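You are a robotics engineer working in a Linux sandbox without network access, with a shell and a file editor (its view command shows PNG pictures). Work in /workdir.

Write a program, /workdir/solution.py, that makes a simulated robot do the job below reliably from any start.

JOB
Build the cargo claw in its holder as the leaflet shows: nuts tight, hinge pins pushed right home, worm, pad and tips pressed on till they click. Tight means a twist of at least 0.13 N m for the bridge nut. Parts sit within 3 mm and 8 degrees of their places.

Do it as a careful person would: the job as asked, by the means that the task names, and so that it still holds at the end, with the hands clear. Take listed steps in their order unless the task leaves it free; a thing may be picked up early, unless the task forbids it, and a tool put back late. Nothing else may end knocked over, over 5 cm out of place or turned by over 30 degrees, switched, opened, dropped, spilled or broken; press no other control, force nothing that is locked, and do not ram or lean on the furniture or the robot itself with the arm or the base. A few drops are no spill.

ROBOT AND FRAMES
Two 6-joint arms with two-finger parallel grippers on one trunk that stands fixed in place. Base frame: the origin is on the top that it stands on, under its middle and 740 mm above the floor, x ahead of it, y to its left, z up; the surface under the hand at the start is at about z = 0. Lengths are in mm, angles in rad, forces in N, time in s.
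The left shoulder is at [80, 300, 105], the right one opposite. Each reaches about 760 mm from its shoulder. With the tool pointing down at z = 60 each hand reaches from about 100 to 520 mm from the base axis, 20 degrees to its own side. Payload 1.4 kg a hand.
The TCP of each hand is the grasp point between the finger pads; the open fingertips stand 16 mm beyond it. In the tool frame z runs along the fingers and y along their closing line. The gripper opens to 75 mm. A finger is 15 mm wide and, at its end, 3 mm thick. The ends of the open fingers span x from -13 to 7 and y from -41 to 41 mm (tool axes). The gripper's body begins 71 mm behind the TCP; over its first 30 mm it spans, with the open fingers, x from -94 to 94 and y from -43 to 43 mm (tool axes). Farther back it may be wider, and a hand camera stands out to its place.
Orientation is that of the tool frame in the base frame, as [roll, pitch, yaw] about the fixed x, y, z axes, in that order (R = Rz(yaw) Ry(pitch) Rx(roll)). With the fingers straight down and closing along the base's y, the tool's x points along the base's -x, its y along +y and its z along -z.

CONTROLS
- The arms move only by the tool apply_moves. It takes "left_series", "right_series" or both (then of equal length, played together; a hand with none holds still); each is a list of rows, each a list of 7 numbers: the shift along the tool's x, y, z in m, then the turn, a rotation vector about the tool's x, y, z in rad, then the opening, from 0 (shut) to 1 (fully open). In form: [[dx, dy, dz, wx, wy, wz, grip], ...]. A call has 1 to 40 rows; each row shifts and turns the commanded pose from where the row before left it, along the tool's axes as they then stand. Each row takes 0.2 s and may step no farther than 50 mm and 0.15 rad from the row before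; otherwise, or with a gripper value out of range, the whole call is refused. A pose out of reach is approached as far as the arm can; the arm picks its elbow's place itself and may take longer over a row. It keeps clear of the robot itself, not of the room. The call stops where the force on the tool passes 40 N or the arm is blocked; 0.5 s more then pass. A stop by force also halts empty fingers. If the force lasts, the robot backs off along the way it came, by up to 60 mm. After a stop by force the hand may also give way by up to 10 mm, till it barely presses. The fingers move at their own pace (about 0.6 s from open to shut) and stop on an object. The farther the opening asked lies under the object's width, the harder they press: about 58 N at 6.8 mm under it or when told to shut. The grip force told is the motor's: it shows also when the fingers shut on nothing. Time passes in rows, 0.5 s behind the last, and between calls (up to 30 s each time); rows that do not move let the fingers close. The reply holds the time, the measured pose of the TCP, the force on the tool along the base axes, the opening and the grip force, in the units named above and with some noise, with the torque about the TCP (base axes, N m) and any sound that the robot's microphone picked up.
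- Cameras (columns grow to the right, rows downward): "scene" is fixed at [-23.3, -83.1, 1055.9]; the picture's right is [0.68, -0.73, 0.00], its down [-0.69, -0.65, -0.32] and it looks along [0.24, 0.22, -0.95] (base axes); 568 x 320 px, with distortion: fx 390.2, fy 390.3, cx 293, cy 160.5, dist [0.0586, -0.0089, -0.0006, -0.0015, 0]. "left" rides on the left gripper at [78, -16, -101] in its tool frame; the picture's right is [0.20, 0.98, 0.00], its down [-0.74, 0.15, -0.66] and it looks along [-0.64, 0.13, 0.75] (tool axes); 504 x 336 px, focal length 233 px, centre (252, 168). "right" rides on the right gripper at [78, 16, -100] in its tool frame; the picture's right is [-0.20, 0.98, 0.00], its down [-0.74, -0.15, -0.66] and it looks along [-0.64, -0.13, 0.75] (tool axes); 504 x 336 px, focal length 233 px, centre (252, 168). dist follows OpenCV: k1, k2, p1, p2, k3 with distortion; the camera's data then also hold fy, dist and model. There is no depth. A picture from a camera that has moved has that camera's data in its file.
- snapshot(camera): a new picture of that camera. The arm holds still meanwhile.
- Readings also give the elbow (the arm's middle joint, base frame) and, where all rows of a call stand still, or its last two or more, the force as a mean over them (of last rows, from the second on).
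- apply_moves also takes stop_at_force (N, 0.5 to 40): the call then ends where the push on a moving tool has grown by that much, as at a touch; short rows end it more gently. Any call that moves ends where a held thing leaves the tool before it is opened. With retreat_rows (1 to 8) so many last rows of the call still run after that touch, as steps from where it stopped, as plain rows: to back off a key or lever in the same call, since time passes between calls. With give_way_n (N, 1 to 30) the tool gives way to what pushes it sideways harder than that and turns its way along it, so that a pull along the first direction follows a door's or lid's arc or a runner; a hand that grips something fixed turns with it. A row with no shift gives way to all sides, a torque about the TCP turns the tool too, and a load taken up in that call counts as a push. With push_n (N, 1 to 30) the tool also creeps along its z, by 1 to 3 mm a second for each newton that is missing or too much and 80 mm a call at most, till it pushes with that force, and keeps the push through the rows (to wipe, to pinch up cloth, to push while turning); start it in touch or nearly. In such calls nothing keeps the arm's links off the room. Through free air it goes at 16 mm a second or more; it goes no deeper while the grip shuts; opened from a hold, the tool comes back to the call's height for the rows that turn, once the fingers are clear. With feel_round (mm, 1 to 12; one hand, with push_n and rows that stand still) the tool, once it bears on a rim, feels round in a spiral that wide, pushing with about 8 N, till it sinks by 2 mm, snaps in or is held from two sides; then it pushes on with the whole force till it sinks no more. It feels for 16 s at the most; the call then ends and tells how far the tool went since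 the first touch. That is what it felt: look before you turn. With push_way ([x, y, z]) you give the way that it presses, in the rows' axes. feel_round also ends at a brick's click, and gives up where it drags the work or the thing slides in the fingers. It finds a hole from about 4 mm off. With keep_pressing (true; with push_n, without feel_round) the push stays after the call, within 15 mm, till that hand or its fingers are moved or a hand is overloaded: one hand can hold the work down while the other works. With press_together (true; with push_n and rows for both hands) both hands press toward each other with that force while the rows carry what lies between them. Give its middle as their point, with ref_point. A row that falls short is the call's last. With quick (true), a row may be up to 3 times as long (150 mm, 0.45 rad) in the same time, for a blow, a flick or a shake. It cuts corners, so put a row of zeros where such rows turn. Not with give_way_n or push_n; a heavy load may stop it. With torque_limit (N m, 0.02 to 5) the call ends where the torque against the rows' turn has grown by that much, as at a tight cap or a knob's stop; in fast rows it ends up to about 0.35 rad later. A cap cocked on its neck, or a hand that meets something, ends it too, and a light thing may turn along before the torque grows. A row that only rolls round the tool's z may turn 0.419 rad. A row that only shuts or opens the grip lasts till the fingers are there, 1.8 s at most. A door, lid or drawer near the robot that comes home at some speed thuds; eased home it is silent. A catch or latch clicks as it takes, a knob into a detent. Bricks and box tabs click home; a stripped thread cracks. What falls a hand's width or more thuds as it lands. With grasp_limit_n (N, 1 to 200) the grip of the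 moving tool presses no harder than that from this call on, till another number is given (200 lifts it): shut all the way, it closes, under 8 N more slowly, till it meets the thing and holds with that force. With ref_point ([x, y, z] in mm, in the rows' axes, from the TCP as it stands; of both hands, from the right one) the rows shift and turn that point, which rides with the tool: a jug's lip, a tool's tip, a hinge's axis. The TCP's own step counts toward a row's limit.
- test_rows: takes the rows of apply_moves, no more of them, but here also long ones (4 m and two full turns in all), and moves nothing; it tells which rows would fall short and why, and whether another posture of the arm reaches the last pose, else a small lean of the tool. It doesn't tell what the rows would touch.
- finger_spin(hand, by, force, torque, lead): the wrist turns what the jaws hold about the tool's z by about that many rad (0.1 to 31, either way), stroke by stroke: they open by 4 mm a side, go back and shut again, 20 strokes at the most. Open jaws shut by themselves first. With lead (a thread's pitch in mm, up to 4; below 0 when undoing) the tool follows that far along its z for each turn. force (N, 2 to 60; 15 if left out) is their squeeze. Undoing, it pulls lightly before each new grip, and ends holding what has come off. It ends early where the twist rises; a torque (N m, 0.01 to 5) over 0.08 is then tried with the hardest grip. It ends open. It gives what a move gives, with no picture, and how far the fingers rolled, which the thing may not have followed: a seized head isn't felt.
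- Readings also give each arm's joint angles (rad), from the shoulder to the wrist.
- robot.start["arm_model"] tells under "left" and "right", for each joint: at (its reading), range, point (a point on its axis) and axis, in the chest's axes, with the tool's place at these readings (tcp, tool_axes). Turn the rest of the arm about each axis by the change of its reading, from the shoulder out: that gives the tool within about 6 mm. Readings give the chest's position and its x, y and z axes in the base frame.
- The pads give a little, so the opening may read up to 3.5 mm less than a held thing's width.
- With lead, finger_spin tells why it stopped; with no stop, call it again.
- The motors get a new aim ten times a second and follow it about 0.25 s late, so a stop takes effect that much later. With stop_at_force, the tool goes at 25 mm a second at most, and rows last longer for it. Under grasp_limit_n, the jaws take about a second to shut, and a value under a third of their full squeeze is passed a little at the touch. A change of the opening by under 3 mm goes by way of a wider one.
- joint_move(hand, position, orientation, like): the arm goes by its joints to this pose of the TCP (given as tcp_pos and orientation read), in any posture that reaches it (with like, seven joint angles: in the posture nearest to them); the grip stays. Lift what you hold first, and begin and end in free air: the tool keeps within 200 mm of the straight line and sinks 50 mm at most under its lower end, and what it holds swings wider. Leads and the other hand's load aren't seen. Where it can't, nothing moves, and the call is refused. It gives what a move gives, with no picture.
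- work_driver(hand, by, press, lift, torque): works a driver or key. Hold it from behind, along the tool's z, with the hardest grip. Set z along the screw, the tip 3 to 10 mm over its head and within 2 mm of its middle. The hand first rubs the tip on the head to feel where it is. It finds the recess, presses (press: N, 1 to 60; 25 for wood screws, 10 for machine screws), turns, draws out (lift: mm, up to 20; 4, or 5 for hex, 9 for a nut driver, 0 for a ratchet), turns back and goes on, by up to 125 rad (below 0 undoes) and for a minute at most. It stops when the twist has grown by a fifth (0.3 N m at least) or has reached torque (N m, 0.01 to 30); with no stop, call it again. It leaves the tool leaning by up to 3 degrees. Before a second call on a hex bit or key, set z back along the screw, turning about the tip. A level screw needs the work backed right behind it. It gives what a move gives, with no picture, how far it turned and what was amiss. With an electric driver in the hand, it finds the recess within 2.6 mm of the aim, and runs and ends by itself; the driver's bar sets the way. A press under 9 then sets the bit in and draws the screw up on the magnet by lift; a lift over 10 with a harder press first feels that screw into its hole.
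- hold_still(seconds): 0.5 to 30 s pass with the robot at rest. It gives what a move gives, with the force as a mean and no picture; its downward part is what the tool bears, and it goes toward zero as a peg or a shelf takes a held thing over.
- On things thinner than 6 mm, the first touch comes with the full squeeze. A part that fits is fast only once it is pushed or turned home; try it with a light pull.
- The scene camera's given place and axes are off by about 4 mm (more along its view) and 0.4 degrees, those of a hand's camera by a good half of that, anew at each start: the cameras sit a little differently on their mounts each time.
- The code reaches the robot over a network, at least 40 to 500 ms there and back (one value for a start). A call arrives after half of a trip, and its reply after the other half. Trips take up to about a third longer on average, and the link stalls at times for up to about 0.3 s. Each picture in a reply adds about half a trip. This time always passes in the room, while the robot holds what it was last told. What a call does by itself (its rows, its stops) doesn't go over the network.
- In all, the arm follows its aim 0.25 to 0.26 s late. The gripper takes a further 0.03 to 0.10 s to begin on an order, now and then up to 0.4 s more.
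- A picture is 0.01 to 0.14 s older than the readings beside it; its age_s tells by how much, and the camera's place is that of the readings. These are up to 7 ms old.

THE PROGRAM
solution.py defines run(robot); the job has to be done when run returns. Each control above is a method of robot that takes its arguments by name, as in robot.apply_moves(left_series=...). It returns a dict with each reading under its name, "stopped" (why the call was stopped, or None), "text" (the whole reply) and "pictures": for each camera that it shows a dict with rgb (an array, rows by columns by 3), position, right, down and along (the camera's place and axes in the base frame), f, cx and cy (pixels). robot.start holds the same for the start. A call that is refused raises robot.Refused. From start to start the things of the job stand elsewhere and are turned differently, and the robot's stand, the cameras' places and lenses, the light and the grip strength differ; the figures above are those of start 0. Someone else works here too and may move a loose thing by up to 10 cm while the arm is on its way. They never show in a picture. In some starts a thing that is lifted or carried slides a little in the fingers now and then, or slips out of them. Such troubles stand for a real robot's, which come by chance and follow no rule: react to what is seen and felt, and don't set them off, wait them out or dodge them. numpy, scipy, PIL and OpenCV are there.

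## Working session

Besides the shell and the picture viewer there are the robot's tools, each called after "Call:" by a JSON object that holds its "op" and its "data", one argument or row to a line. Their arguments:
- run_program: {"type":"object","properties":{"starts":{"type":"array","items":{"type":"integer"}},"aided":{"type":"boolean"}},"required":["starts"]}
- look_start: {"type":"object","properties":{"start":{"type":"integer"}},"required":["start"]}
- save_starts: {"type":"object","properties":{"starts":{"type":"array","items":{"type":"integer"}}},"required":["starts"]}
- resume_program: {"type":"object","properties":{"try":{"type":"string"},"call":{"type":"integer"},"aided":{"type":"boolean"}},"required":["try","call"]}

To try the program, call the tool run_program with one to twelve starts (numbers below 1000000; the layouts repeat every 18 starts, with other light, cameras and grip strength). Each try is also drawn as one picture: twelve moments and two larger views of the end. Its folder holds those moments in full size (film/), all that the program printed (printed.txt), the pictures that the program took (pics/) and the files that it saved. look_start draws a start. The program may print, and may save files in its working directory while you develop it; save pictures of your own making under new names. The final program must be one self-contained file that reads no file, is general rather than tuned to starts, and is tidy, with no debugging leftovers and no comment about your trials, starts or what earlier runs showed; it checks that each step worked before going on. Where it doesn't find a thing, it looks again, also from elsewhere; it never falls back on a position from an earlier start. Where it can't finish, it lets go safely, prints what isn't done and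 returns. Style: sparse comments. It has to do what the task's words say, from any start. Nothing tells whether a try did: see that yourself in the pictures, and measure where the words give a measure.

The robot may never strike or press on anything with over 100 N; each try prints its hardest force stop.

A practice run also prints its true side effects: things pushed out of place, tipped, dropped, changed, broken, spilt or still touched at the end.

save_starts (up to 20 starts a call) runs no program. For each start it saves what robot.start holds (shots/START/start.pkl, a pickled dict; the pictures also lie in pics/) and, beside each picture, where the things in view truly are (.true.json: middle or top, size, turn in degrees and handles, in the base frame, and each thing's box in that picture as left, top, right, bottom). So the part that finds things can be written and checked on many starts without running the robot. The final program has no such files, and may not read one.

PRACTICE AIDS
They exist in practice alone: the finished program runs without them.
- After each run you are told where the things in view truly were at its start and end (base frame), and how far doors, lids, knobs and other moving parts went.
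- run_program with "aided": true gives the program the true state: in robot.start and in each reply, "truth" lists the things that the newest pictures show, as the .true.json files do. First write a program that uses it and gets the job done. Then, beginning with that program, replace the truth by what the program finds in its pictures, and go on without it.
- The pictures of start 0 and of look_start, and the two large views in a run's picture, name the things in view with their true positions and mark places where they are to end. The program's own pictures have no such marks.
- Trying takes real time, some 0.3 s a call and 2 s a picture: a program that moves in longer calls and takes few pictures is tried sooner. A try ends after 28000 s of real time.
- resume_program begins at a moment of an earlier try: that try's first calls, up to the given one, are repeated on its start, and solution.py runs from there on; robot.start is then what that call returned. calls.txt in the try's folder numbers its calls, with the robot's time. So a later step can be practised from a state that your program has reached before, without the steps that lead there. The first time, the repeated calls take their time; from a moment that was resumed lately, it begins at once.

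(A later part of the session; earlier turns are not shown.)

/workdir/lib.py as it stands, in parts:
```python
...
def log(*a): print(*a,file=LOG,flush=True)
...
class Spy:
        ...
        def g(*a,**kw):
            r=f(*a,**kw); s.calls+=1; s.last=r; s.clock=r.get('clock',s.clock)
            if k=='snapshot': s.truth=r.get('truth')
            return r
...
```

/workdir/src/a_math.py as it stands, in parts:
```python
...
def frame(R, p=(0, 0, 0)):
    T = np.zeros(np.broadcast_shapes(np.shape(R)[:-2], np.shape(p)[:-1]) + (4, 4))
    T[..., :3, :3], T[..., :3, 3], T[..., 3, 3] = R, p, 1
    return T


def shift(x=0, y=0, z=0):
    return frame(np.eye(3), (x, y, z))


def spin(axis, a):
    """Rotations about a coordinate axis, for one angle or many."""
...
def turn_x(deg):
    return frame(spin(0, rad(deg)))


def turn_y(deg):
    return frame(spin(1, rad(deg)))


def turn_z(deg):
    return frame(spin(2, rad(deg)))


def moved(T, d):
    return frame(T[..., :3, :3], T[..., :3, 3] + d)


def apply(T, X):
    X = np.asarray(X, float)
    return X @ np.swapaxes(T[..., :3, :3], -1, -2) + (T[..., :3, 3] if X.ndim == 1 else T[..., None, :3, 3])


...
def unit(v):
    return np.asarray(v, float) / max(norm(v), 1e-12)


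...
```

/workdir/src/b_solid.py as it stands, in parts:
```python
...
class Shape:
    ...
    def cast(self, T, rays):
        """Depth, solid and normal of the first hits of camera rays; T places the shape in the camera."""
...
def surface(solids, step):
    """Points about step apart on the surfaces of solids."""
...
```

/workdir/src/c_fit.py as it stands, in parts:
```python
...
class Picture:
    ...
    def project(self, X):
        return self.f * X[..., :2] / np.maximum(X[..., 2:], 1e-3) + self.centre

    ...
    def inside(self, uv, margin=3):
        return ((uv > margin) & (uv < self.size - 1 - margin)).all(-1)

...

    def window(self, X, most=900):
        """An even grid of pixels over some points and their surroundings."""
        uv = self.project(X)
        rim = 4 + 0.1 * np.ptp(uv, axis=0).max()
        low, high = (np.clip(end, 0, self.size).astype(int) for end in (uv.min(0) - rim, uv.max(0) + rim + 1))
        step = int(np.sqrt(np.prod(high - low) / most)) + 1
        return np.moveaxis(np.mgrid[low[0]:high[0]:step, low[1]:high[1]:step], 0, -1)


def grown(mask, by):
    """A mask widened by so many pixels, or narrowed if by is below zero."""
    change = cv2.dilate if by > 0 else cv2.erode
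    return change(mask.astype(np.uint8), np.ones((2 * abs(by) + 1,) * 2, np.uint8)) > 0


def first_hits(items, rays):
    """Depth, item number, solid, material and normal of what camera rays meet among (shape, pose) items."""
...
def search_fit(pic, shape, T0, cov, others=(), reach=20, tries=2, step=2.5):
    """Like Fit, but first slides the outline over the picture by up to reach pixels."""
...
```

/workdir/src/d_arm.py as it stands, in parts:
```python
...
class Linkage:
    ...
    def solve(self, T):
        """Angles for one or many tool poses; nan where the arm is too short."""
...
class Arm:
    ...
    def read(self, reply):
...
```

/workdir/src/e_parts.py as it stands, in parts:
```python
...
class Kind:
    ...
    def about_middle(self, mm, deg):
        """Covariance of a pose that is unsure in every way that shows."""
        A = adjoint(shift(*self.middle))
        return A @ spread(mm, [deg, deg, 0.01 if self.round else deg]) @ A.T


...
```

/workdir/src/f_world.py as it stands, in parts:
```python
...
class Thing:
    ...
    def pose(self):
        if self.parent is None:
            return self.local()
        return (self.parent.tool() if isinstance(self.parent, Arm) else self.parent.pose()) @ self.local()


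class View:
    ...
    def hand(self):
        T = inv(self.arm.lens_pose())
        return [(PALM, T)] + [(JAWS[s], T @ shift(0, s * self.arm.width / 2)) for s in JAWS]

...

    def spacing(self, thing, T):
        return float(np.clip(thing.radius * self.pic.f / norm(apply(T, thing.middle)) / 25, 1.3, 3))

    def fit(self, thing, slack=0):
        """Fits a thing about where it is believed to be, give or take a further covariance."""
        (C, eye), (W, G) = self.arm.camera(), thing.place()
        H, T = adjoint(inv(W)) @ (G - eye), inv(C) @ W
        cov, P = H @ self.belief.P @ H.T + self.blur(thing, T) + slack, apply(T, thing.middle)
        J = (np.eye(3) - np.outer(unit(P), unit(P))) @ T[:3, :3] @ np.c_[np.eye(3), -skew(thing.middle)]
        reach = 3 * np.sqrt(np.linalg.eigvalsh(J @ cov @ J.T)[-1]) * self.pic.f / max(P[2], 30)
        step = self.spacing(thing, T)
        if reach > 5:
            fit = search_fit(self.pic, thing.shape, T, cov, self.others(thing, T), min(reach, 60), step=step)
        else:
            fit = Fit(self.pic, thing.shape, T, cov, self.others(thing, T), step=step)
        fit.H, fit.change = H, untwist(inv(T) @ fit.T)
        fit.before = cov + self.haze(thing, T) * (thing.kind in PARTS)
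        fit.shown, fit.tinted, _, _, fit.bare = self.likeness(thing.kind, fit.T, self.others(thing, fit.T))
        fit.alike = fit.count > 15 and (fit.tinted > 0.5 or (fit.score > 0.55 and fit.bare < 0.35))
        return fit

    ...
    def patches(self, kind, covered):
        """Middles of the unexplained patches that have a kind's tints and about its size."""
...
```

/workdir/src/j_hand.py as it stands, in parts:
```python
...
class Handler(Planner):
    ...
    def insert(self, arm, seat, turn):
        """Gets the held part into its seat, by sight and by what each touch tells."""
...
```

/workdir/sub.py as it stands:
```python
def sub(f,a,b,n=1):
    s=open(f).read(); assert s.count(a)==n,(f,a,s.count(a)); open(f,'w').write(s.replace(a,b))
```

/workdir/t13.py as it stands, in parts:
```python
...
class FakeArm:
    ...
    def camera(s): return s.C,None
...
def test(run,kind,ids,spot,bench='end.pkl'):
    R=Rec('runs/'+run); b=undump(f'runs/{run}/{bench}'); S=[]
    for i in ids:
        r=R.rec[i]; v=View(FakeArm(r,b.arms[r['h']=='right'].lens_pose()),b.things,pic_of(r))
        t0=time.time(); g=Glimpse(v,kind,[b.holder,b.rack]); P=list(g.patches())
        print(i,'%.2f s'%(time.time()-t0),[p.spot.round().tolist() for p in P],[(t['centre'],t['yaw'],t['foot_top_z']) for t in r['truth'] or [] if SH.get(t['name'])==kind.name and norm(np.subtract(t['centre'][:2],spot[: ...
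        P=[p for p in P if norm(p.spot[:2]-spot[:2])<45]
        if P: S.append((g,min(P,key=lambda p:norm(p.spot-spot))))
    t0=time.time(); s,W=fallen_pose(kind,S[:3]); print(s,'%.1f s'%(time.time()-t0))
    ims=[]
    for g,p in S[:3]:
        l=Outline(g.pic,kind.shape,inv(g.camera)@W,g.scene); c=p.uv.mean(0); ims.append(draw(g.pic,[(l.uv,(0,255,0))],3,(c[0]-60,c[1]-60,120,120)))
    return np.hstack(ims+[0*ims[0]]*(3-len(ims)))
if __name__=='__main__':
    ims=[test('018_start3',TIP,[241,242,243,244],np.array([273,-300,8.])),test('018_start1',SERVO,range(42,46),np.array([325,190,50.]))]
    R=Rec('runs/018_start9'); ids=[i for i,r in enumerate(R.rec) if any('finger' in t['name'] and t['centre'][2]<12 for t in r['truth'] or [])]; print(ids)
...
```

```bash
cd /workdir && sed -i 's/range(42,46),np.array(\[325,190,50.\])/range(42,56),np.array([321,-360,50.])/' t13.py && OMP_NUM_THREADS=1 python t13.py 2>&1 | cut -c1-150 | awk '/fallen/{n++; if(n>7) next} !/fallen/{n=0} {print}'
```

```text
241 0.09 s [[271.0, -300.0, 7.0], [485.0, -190.0, 7.0], [532.0, -170.0, 7.0], [486.0, -146.0, 7.0], [533.0, -120.0, 6.0], [542.0, -27.0, 5.0], [561.0,
242 0.06 s [[271.0, -305.0, 3.0]] [([273.0, -300.0, 8.0], -178.0, [0.0, 15.0])]
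243 0.06 s [[273.0, -302.0, 6.0]] [([273.0, -300.0, 8.0], -178.0, [0.0, 15.0])]
244 0.06 s [[506.0, -163.0, 5.0], [594.0, -166.0, 4.0], [507.0, -207.0, 4.0], [275.0, -304.0, 4.0]] [([273.0, -300.0, 8.0], -178.0, [0.0, 15.0])]
    fallen 0.78 1.14 [ 272.71 -301.87    6.79] [-1.   -0.01  0.07] [-0.07 -0.08 -0.99] low -1.8
    fallen 0.78 1.14 [ 272.71 -301.86    6.84] [-1.   -0.01  0.07] [-0.07 -0.08 -0.99] low -1.8
    fallen 0.78 1.14 [ 272.71 -301.86    6.82] [-1.   -0.01  0.07] [-0.07 -0.08 -0.99] low -1.8
    fallen 0.84 1.13 [ 272.8  -302.14    6.01] [ 1.    0.02 -0.06] [-0.06 -0.08 -1.  ] low -2.4
    fallen 0.66 1.11 [ 271.68 -302.56    7.4 ] [-0.55 -0.31 -0.78] [ 0.84 -0.18 -0.52] low -5.7
    fallen 0.78 1.15 [ 272.69 -301.91    6.66] [-1.   -0.01  0.07] [-0.07 -0.08 -0.99] low -2.0
    fallen 0.66 1.05 [ 273.24 -301.62    6.58] [ 0.35 -0.06 -0.93] [-0.05  1.   -0.09] low -5.4
0.8220903037777273 1.5 s
42 0.06 s [[560.0, -424.0, 6.0], [329.0, -362.0, 21.0], [655.0, -103.0, 6.0]] [([321.0, -360.0, 53.0], -95.0, [24.0, 82.0])]
43 0.05 s [] [([321.0, -360.0, 53.0], -95.0, [24.0, 82.0])]
44 0.06 s [[559.0, -421.0, 6.0], [332.0, -359.0, 22.0]] [([321.0, -360.0, 53.0], -95.0, [24.0, 82.0])]
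45 0.06 s [] [([321.0, -360.0, 53.0], -95.0, [24.0, 82.0])]
46 0.07 s [] [([321.0, -360.0, 53.0], -95.0, [24.0, 82.0])]
47 0.05 s [[584.0, -516.0, 3.0]] [([321.0, -360.0, 53.0], -95.0, [24.0, 82.0])]
48 0.05 s [[596.0, -524.0, 3.0], [569.0, -409.0, 4.0]] [([321.0, -360.0, 53.0], -95.0, [24.0, 82.0])]
49 0.08 s [[331.0, -251.0, 7.0]] [([321.0, -360.0, 53.0], -95.0, [24.0, 82.0])]
50 0.06 s [[336.0, -732.0, 5.0]] [([321.0, -360.0, 53.0], -95.0, [24.0, 82.0])]
51 0.09 s [[337.0, -728.0, 7.0], [599.0, -516.0, 3.0]] [([321.0, -360.0, 53.0], -95.0, [24.0, 82.0])]
52 0.08 s [[579.0, -531.0, 6.0], [562.0, -416.0, 6.0]] [([321.0, -360.0, 53.0], -95.0, [24.0, 82.0])]
53 0.06 s [] [([321.0, -360.0, 53.0], -95.0, [24.0, 82.0])]
54 0.07 s [] [([321.0, -360.0, 53.0], -95.0, [24.0, 82.0])]
55 0.08 s [[330.0, -364.0, 23.0], [337.0, -735.0, 5.0]] [([321.0, -360.0, 53.0], -95.0, [24.0, 82.0])]
    fallen 0.49 2.42 [ 318.   -357.52   50.88] [-0.14 -0.36  0.92] [-0.98  0.14 -0.1 ] low 22.1
    fallen 0.39 2.47 [ 343.37 -360.1    34.27] [0.22 0.71 0.67] [ 0.97 -0.25 -0.05] low 4.1
    fallen 0.41 0.94 [ 336.97 -357.41   29.6 ] [ 0.08 -0.51  0.85] [-0.99  0.06  0.12] low -0.6
    fallen 0.43 2.26 [ 318.44 -364.71   49.95] [ 0.04 -0.73 -0.69] [-1.    0.   -0.06] low 24.3
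    fallen 0.38 0.87 [ 339.01 -361.04   29.41] [0.22 0.85 0.48] [ 0.97 -0.13 -0.21] low -0.5
    fallen 0.41 0.85 [ 336.74 -362.76   35.82] [ 0.06 -0.46  0.88] [-0.99  0.05  0.09] low 6.2
    fallen 0.34 1.76 [ 338.76 -363.59   19.25] [-0.25  0.87 -0.42] [ 0.97  0.23 -0.1 ] low -8.3
0.4200387594745763 5.8 s
[97, 98, 99, 100, 101, 102, 103, 104, 105, 106, 107, 108, 109, 110, 111, 112, 113, 114, 115, 116, 117, 118, 119, 120, 121, 122, 123, 124, 125, 126, 12
97 0.07 s [[-13.0, 52.0, 7.0], [101.0, -103.0, 4.0], [33.0, 5.0, 7.0], [499.0, -112.0, 6.0]] [([103.0, -111.0, 6.0], 174.0, [0.0, 12.0])]
98 0.06 s [[16.0, 23.0, 2.0], [105.0, -103.0, 2.0]] [([103.0, -111.0, 6.0], 174.0, [0.0, 12.0])]
99 0.07 s [[113.0, -79.0, 7.0], [30.0, 1.0, 8.0], [-19.0, 48.0, 7.0], [449.0, -32.0, 6.0]] [([103.0, -111.0, 6.0], 174.0, [0.0, 12.0])]
100 0.09 s [[337.0, -39.0, 26.0], [291.0, 21.0, 69.0], [424.0, -65.0, 6.0]] [([103.0, -111.0, 6.0], 174.0, [0.0, 12.0])]
101 0.06 s [[524.0, 29.0, 6.0], [-7.0, 16.0, 5.0], [540.0, 259.0, 6.0], [514.0, 327.0, 4.0]] [([103.0, -111.0, 6.0], 174.0, [0.0, 12.0])]
    fallen 0.77 1.16 [ 105.36 -109.71    6.96] [-0.1  -0.99  0.01] [-0.99  0.1   0.04] low -0.8
    fallen 0.77 1.16 [ 105.36 -109.71    6.97] [-0.1  -0.99  0.01] [-0.99  0.1   0.04] low -0.8
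    fallen 0.34 2.40 [108.67 -91.12  21.47] [0.61 0.46 0.65] [ 0.12  0.75 -0.65] low -21.0
    fallen 0.33 1.97 [110.41 -99.06  14.34] [0.77 0.55 0.32] [-0.39  0.81 -0.44] low -11.8
    fallen 0.77 1.16 [ 105.38 -109.74    6.92] [-0.1  -1.    0.01] [-0.99  0.1   0.04] low -0.9
    fallen 0.77 1.16 [ 105.38 -109.9     6.52] [-0.1  -1.    0.01] [-0.99  0.1   0.03] low -1.2
    fallen 0.77 1.17 [ 105.35 -110.18    6.13] [-0.09 -1.    0.02] [-1.    0.1   0.03] low -1.7
0.760064014946735 3.3 s
```

View /workdir/v/a.png

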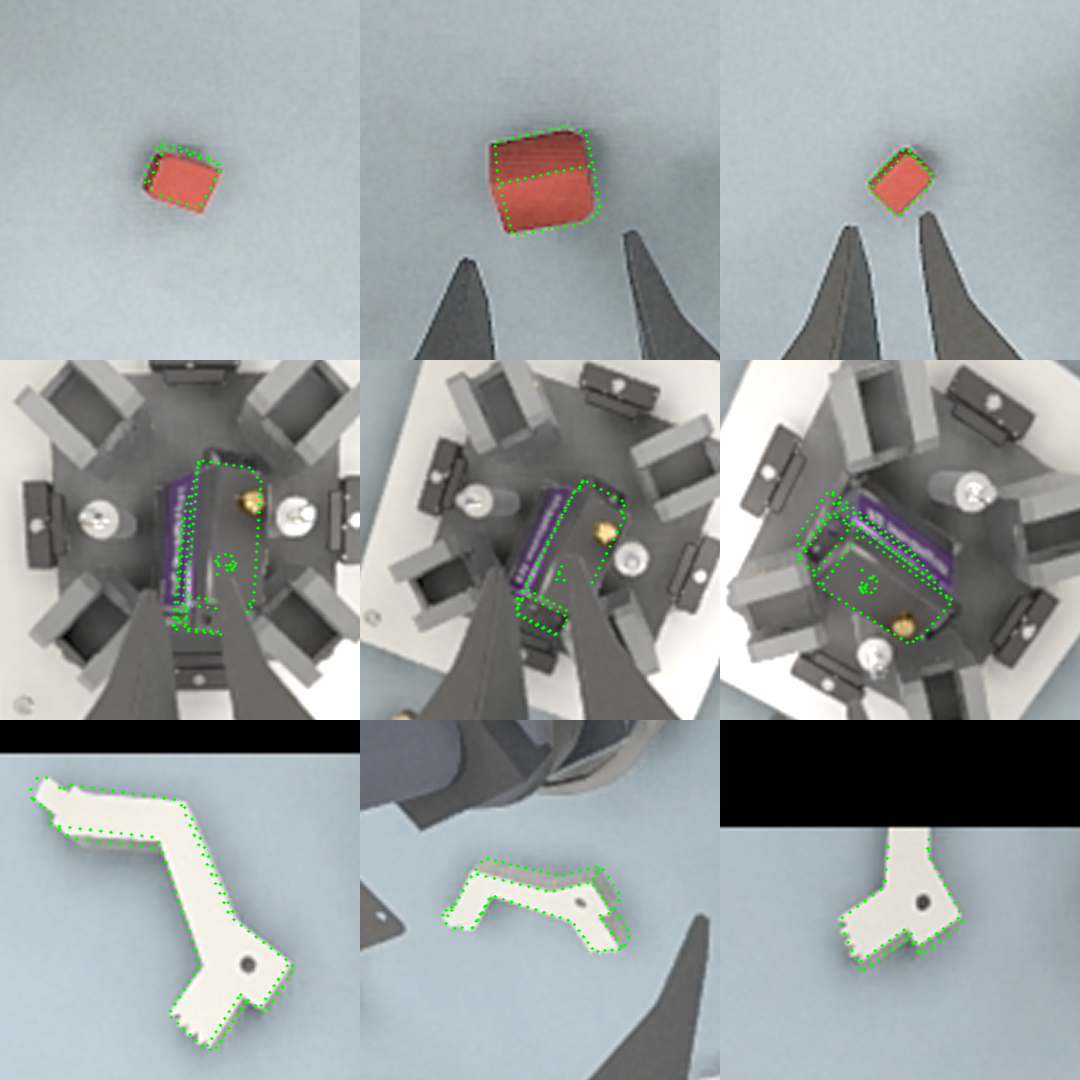

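```bash
cd /workdir && python - <<'E'
import sys; sys.path.insert(0,'/workdir')
from sub import sub
f='/workdir/src/f_world.py'
sub(f,'''    def spacing(self, thing, T):
        return float(np.clip(thing.radius * self.pic.f / norm(apply(T, thing.middle)) / 25, 1.3, 3))

''','')
sub(f,'self.spacing(','self.pic.spacing(',2)
f='/workdir/src/c_fit.py'
sub(f,'''    def window(self, X''','''    def spacing(self, thing, T):
        """Pixels between the points of a thing's outline."""
        return float(np.clip(thing.radius * self.f / norm(apply(T, thing.middle)) / 25, 1.3, 3))

    def window(self, X''')
E
cat > src/f_zfallen.py <<'E'
# ---------------------------------------------------------------- parts that have fallen

class Glimpse:
    """A kept picture, and those of its pixels that may show a kind and that the hand and some things do not explain."""

    def __init__(self, view, kind, things):
        self.pic, self.kind, self.camera = view.pic, kind, view.arm.camera()[0]
        self.scene = view.hand() + [(thing.shape, inv(self.camera) @ thing.pose()) for thing in things]
        width, height = self.pic.size
        rays = self.pic.rays(np.moveaxis(np.mgrid[0:height:2, 0:width:2][::-1], 0, -1).reshape(-1, 2) + 0.5)
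        hits = [first_hits(self.scene, some) for some in np.array_split(rays, 12)]
        depth, _, _, material, _ = (np.concatenate(column) for column in zip(*hits))
        depth = np.minimum(depth, self.camera[2, 3] / np.maximum(-rays @ self.camera[2, :3], 0.05))
        self.depth, material = (np.kron(a.reshape(-1, (width + 1) // 2), np.ones((2, 2), int))[:height, :width]
                                for a in (depth, material))
        tints = SHOWS[kind.shape.material[kind.shape.material != MATERIAL["hole"]]].any(0)
        odd = [(self.pic.tints == tint) & ~grown(SHOWS[material, tint], 3) for tint in np.flatnonzero(tints[1:]) + 1]
        self.odd, self.shows = grown(grown(np.any(odd, 0), -1), 1), tints[self.pic.tints]

    def spots(self):
        """About where the odd patches of the kind's leading tints and size lie."""
        leading = self.odd & self.kind.key[self.pic.tints]
        count, labels = cv2.connectedComponents(grown(leading, 3).astype(np.uint8))
        for label in range(1, count):
            v, u = np.nonzero((labels == label) & leading)
            uv, depth = np.c_[u, v], np.percentile(self.depth[v, u], 70) - 8
            size, P = depth / self.pic.f / self.kind.radius, self.pic.rays(uv.mean(0)) * depth
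            if 60 < norm(P) < 520 and len(u) > max(15, 0.06 / size ** 2) and np.ptp(uv, axis=0).max() * size < 3.2:
                yield apply(self.camera, P)

    def focus(self, spot):
        """Settles on the patch nearest to the line of sight of a spot. Tells whether there is one."""
        eye = self.camera[:3, 3]
        aside = lambda other: norm(np.cross(spot - eye, unit(other - eye)))
        self.spot = min(self.spots(), key=aside, default=None)
        if self.spot is None or aside(self.spot) > 20 + self.kind.radius / 2:
            return False
        P, pixels = apply(inv(self.camera), self.spot), np.argwhere(self.odd)[:, ::-1]
        self.pixels = pixels[norm(pixels - self.pic.project(P), axis=1) < (1.3 * self.kind.radius + 3) * self.pic.f / P[2]]
        v, u = distance_transform_edt(~grown(self.shows, 1), return_distances=False, return_indices=True)
        self.ways_in = np.stack([u - np.arange(u.shape[1]), v - np.arange(len(v))[:, None]], -1)
        return len(self.pixels) > 10

    def misfit(self, X, material):
        """How badly each of many sets of points covers the patch, in mm, and the shift that would help."""
        P = apply(inv(self.camera), X).astype(np.float32)
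        uv, scale = self.pic.project(P).astype(np.float32), P[:, :1, 2:] / self.pic.f
        u, v = np.moveaxis(np.clip(uv + 0.5, 0, self.pic.size - 1).astype(int), -1, 0)
        strays = self.ways_in[v, u] * scale * (self.pic.inside(uv) & (P[..., 2] < self.depth[v, u] + 6))[..., None]
        pixels = self.pixels[::len(self.pixels) // 50 + 1]
        unlike = np.float32(1e5) * ~SHOWS[material, self.pic.tints[pixels[:, 1:], pixels[:, :1]]]
        nearest = ((uv * uv).sum(-1)[:, None] - np.float32(2 * pixels) @ np.swapaxes(uv, 1, 2) + unlike).argmin(-1)
        bare = (pixels - np.take_along_axis(uv, nearest[..., None], 1)) * scale
        steps = np.stack([(some / np.maximum(norm(some, axis=2, keepdims=True) / 10, 1)).mean(1) for some in (strays, bare)])
        return sum(np.minimum(norm(some, axis=2), 10).mean(1) for some in (strays, bare)), steps.sum(0) @ self.camera[:3, :2].T

    def overlap(self, W):
        """The share of the patch and of the kind at W that agree."""
        T, (u, v) = inv(self.camera) @ W, self.pixels.T
        depth, solid, _ = self.kind.shape.cast(T, self.pic.rays(self.pixels))
        agreed = (np.isfinite(depth) & SHOWS[self.kind.shape.material[solid], self.pic.tints[v, u]]).sum()
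        grid = self.pic.window(apply(T, self.kind.shape.V), 1e5).reshape(-1, 2)
        (depth, solid, _), (u, v) = self.kind.shape.cast(T, self.pic.rays(grid)), grid.T
        wrong = ((depth < self.depth[v, u] + 6) & ~SHOWS[self.kind.shape.material[solid], self.pic.tints[v, u]]).sum()
        return agreed / (len(self.pixels) + wrong)


def meeting(glimpses):
    """The point nearest to the lines of sight of the patches of some glimpses."""
    weights = [1.03 * np.eye(3) - np.outer(*[unit(one.spot - one.camera[:3, 3])] * 2) for one in glimpses]
    return np.linalg.solve(sum(weights), sum(W @ one.spot for W, one in zip(weights, glimpses)))


def rough_poses(kind, glimpses, count=16):
    """The poses, in any attitude, that best cover the patches of some glimpses."""
    ups = []
    for tilt, way in itertools.product(range(0, 91 if kind is BUSH else 181, 30), range(0, 360, 30)):
        R = (turn_y(tilt) @ turn_z(way))[:3, :3]
        if all(((R @ kind.turns[:, :3, :3])[:, 2] @ other[2]).max() < 0.99 for other in ups):
            ups.append(R)
    R = np.array([spin(2, rad(heading)) @ up for up in ups for heading in range(0, 360, 20)
                  if heading < kind.period or abs(up[2, 2]) < 0.99])
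    skins = [(surface([solid], kind.radius / 4), MATERIAL[solid[1]]) for solid in kind.shape.solids if solid[1] != "hole"]
    points, material = np.vstack([X for X, _ in skins]), np.concatenate([[m] * len(X) for X, m in skins])
    W = frame(R, meeting(glimpses) - R @ points.mean(0))
    for keep in (2000, 2000, 600, 300, 100, 100, 100, count):
        costs, shifts = zip(*(one.misfit(apply(W, points), material) for one in glimpses))
        W = moved(W, 1.5 * np.mean(shifts, 0))[np.argsort(sum(costs))[:keep]]
    return W


def fine_pose(kind, glimpses, W):
    """Fits a pose to the edges in one glimpse after another. Returns a rating of it, and the pose."""
    cov = kind.about_middle(4, 12)
    for reach in (7, 3):
        scores = []
        for one in glimpses:
            T = inv(one.camera) @ W
            fit = search_fit(one.pic, kind.shape, T, cov, one.scene, reach, step=one.pic.spacing(kind, T))
            if fit.count > 15 and fit.score > 0.3:
                W, cov = one.camera @ fit.T, fit.cov + kind.about_middle(0.8, 2.5)
            scores.append(fit.score if fit.count > 15 else 0.4)
    sunk = max(-3 - apply(W, kind.shape.V)[:, 2].min(), 0)
    log("    fallen %.2f %.2f" % (np.mean(scores), np.mean([one.overlap(W) for one in glimpses])), apply(W, kind.middle), W[:3, 2], W[:3, 0], "sunk %.1f" % sunk)  #dev
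    return 0.7 * np.mean(scores) + 0.3 * np.mean([one.overlap(W) for one in glimpses]) - 0.02 * sunk, W


def fallen_pose(kind, glimpses):
    """The best rating of a pose in some glimpses, and that pose. Each short part is also tried end for end."""
    best = lambda poses: max((fine_pose(kind, glimpses, W) for W in poses), key=lambda pair: pair[0])
    W = best(rough_poses(kind, glimpses))[1]
    flips = [shift(*kind.middle) @ turn @ shift(*-kind.middle) for turn in (turn_x(180), turn_y(180), turn_z(180))]
    return best([W, *(W @ flip for flip in flips if kind is not BUSH)])
E
python - <<'E'
s=open('/workdir/t13.py').read()
s=s.replace("P=list(g.patches())","P=list(g.spots())").replace("[p.spot.round().tolist() for p in P],","[p.round().tolist() for p in P][:4],")
s=s.replace("""        P=[p for p in P if norm(p.spot[:2]-spot[:2])<45]
        if P: S.append((g,min(P,key=lambda p:norm(p.spot-spot))))""","        if g.focus(spot): S.append(g)")
s=s.replace("for g,p in S[:3]","for g in S[:3]").replace("c=p.uv.mean(0)","c=g.pixels.mean(0)").replace("        print(i,","        0 and print(i,")
open('/workdir/t13.py','w').write(s)
E
OMP_NUM_THREADS=1 python t13.py 2>&1 | cut -c1-150
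```

```text
    fallen 0.78 0.85 [ 272.71 -301.87    6.81] [-1.   -0.01  0.07] [-0.07 -0.08 -0.99] sunk 0.0
    fallen 0.78 0.85 [ 272.71 -301.86    6.84] [-1.   -0.01  0.07] [-0.07 -0.08 -0.99] sunk 0.0
    fallen 0.78 0.85 [ 272.71 -301.87    6.82] [-1.   -0.01  0.07] [-0.07 -0.08 -0.99] sunk 0.0
    fallen 0.67 0.83 [ 273.21 -301.71    6.39] [ 0.35 -0.07 -0.94] [-0.94 -0.08 -0.34] sunk 2.6
    fallen 0.84 0.84 [ 272.85 -302.12    6.08] [ 1.    0.03 -0.05] [-0.04 -0.08 -1.  ] sunk 0.0
    fallen 0.66 0.83 [ 273.23 -301.63    6.57] [ 0.35 -0.06 -0.93] [-0.05  0.99 -0.09] sunk 2.4
    fallen 0.66 0.83 [ 273.22 -301.65    6.49] [ 0.35 -0.06 -0.94] [-0.05  0.99 -0.09] sunk 2.5
    fallen 0.84 0.84 [ 272.8  -302.14    6.01] [ 1.    0.02 -0.06] [-0.06 -0.08 -1.  ] sunk 0.0
    fallen 0.84 0.84 [ 272.85 -302.13    6.12] [ 1.    0.03 -0.05] [-0.03  1.   -0.07] sunk 0.0
    fallen 0.78 0.85 [ 272.71 -301.87    6.8 ] [-1.   -0.01  0.07] [-0.07 -0.08 -0.99] sunk 0.0
    fallen 0.78 0.85 [ 272.71 -301.87    6.81] [-1.   -0.01  0.07] [-0.07 -0.08 -0.99] sunk 0.0
    fallen 0.84 0.84 [ 272.85 -302.11    6.11] [ 1.    0.03 -0.05] [-0.04 -0.08 -1.  ] sunk 0.0
    fallen 0.78 0.85 [ 272.71 -301.87    6.81] [-1.   -0.01  0.07] [-0.07 -0.08 -0.99] sunk 0.0
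    fallen 0.66 0.80 [ 272.23 -302.58    7.3 ] [-0.36  0.28  0.89] [-0.93 -0.19 -0.31] sunk 3.3
    fallen 0.78 0.85 [ 272.72 -301.89    6.81] [-1.   -0.01  0.08] [ 0.02 -1.    0.08] sunk 0.0
    fallen 0.78 0.85 [ 272.71 -301.87    6.82] [-1.   -0.01  0.07] [-0.07 -0.08 -0.99] sunk 0.0
    fallen 0.84 0.84 [ 272.85 -302.12    6.07] [ 1.    0.03 -0.05] [-0.04 -0.08 -1.  ] sunk 0.0
    fallen 0.78 0.85 [ 272.71 -301.86    6.84] [-1.   -0.01  0.07] [-0.07 -0.08 -0.99] sunk 0.0
    fallen 0.78 0.85 [ 272.71 -301.91    6.77] [-1.   -0.01  0.08] [0.08 0.08 0.99] sunk 0.0
    fallen 0.84 0.84 [ 272.81 -302.16    5.98] [ 1.    0.03 -0.05] [0.05 0.07 1.  ] sunk 0.0
0.8422160924252016 2.2 s
    fallen 0.63 0.35 [ 319.16 -362.02   43.73] [-0.41 -0.07  0.91] [ 0.91 -0.13  0.4 ] sunk 0.0
    fallen 0.32 0.29 [ 321.47 -361.89   35.67] [-0.93 -0.37 -0.1 ] [-0.29  0.53  0.8 ] sunk 0.0
    fallen 0.42 0.07 [ 337.43 -362.59   30.5 ] [-0.07 -0.33 -0.94] [-0.99  0.1   0.04] sunk 0.0
    fallen 0.35 0.23 [ 321.45 -364.14   32.6 ] [-0.93 -0.3  -0.2 ] [-0.27  0.19  0.94] sunk 0.0
    fallen 0.64 0.36 [ 319.16 -362.11   43.64] [-0.41 -0.07  0.91] [ 0.91 -0.13  0.4 ] sunk 0.0
    fallen 0.43 0.00 [ 308.58 -356.67   27.44] [-1.    0.08 -0.  ] [0.02 0.23 0.97] sunk 0.0
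    fallen 0.55 0.08 [ 317.72 -360.3    51.18] [-0.11 -0.18  0.98] [ 0.99 -0.11  0.09] sunk 0.0
    fallen 0.58 0.09 [ 317.57 -360.77   48.76] [-0.12 -0.15  0.98] [ 0.99 -0.11  0.1 ] sunk 0.0
    fallen 0.42 0.09 [ 337.   -363.03   28.22] [-0.09 -0.36 -0.93] [-0.99  0.11  0.05] sunk 0.0
    fallen 0.58 0.09 [ 317.48 -360.97   47.69] [-0.12 -0.13  0.98] [ 0.99 -0.11  0.1 ] sunk 0.0
    fallen 0.40 0.07 [ 337.42 -362.31   31.55] [-0.07 -0.32 -0.94] [-0.99  0.09  0.04] sunk 0.0
    fallen 0.54 0.08 [ 316.99 -363.43   39.74] [-0.08  0.23  0.97] [-0.99  0.07 -0.1 ] sunk 0.0
    fallen 0.56 0.11 [ 335.98 -359.26   23.57] [-0.17 -0.12 -0.98] [ 0.98 -0.08 -0.16] sunk 0.0
    fallen 0.49 0.07 [ 318.32 -356.71   53.9 ] [-0.14 -0.4   0.91] [-0.99  0.14 -0.09] sunk 0.0
    fallen 0.26 0.03 [ 324.32 -366.91   26.51] [-0.59 -0.28 -0.76] [-0.59  0.79  0.16] sunk 0.0
    fallen 0.38 0.02 [ 316.13 -363.5    58.6 ] [-0.11 -0.48 -0.87] [-0.99  0.09  0.07] sunk 0.0
    fallen 0.55 0.08 [ 317.75 -360.12   51.46] [-0.11 -0.19  0.98] [ 0.99 -0.11  0.09] sunk 0.0
    fallen 0.55 0.03 [ 317.71 -362.31   52.75] [ 0.02 -0.   -1.  ] [ 1.   -0.08  0.02] sunk 0.0
    fallen 0.56 0.07 [ 318.63 -362.45   52.72] [ 0.08  0.01 -1.  ] [-0.99  0.08 -0.08] sunk 0.0
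    fallen 0.55 0.08 [ 317.76 -360.12   51.14] [-0.12 -0.19  0.97] [-0.99  0.11 -0.1 ] sunk 0.0
0.41251086912475166 8.6 s
[97, 98, 99, 100, 101, 102, 103, 104, 105, 106, 107, 108, 109, 110, 111, 112, 113, 114, 115, 116, 117, 118, 119, 120, 121, 122, 123, 124, 125, 126, 12
    fallen 0.35 0.52 [ 106.36 -100.16   -1.36] [ 0.48 -0.09 -0.87] [ 0.03  1.   -0.08] sunk 45.2
    fallen 0.77 0.88 [ 105.37 -109.95    6.41] [-0.1  -1.    0.01] [-0.99  0.1   0.03] sunk 0.0
    fallen 0.77 0.88 [ 105.38 -109.73    6.96] [-0.1  -1.    0.01] [-0.99  0.1   0.04] sunk 0.0
    fallen 0.35 0.56 [114.63 -97.4   11.94] [ 0.86  0.18 -0.47] [-0.49  0.56 -0.67] sunk 18.2
    fallen 0.35 0.51 [106.84 -98.7    2.07] [ 0.48 -0.09 -0.87] [ 0.02  1.   -0.09] sunk 41.8
    fallen 0.38 0.63 [ 110.17 -100.84   11.32] [0.68 0.57 0.46] [-0.37  0.81 -0.46] sunk 18.7
    fallen 0.77 0.87 [ 105.35 -110.21    5.95] [-0.09 -1.    0.02] [-1.    0.09  0.03] sunk 0.0
    fallen 0.32 0.50 [101.92 -94.06  16.84] [0.31 0.79 0.53] [ 0.16  0.51 -0.85] sunk 16.4
    fallen 0.34 0.60 [111.52 -98.5   14.7 ] [0.79 0.48 0.37] [-0.31  0.85 -0.43] sunk 10.9
    fallen 0.35 0.57 [106.2  -92.73  14.87] [0.52 0.74 0.42] [-0.28  0.61 -0.74] sunk 14.6
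    fallen 0.35 0.56 [ 108.89 -101.71    1.36] [ 0.62  0.06 -0.78] [-0.41  0.87 -0.26] sunk 40.0
    fallen 0.33 0.57 [114.69 -98.48  10.03] [ 0.86  0.17 -0.47] [-0.47  0.6  -0.64] sunk 20.0
    fallen 0.34 0.57 [114.52 -97.53  11.24] [ 0.85  0.19 -0.49] [-0.51  0.54 -0.67] sunk 19.9
    fallen 0.36 0.57 [113.36 -99.33   7.76] [ 0.81  0.2  -0.55] [-0.56  0.56 -0.62] sunk 25.8
    fallen 0.31 0.50 [ 111.62 -106.59    3.14] [ 0.89 -0.15 -0.44] [-0.04  0.92 -0.4 ] sunk 23.3
    fallen 0.77 0.88 [ 105.38 -109.74    6.93] [-0.1  -1.    0.01] [-0.99  0.1   0.04] sunk 0.0
    fallen 0.77 0.88 [ 105.38 -109.72    6.97] [-0.1  -1.    0.01] [-0.99  0.1   0.04] sunk 0.0
    fallen 0.33 0.33 [ 102.51 -125.08   12.32] [ 0.15  0.98 -0.15] [-0.99  0.15 -0.02] sunk 0.0
    fallen 0.23 0.32 [ 103.18 -106.83   -2.78] [0.12 0.95 0.29] [ 0.85  0.05 -0.52] sunk 25.3
    fallen 0.26 0.30 [  96.52 -115.88    4.06] [-0.03 -1.    0.06] [ 0.51 -0.07 -0.86] sunk 22.2
0.8015548646513205 3.8 s
```

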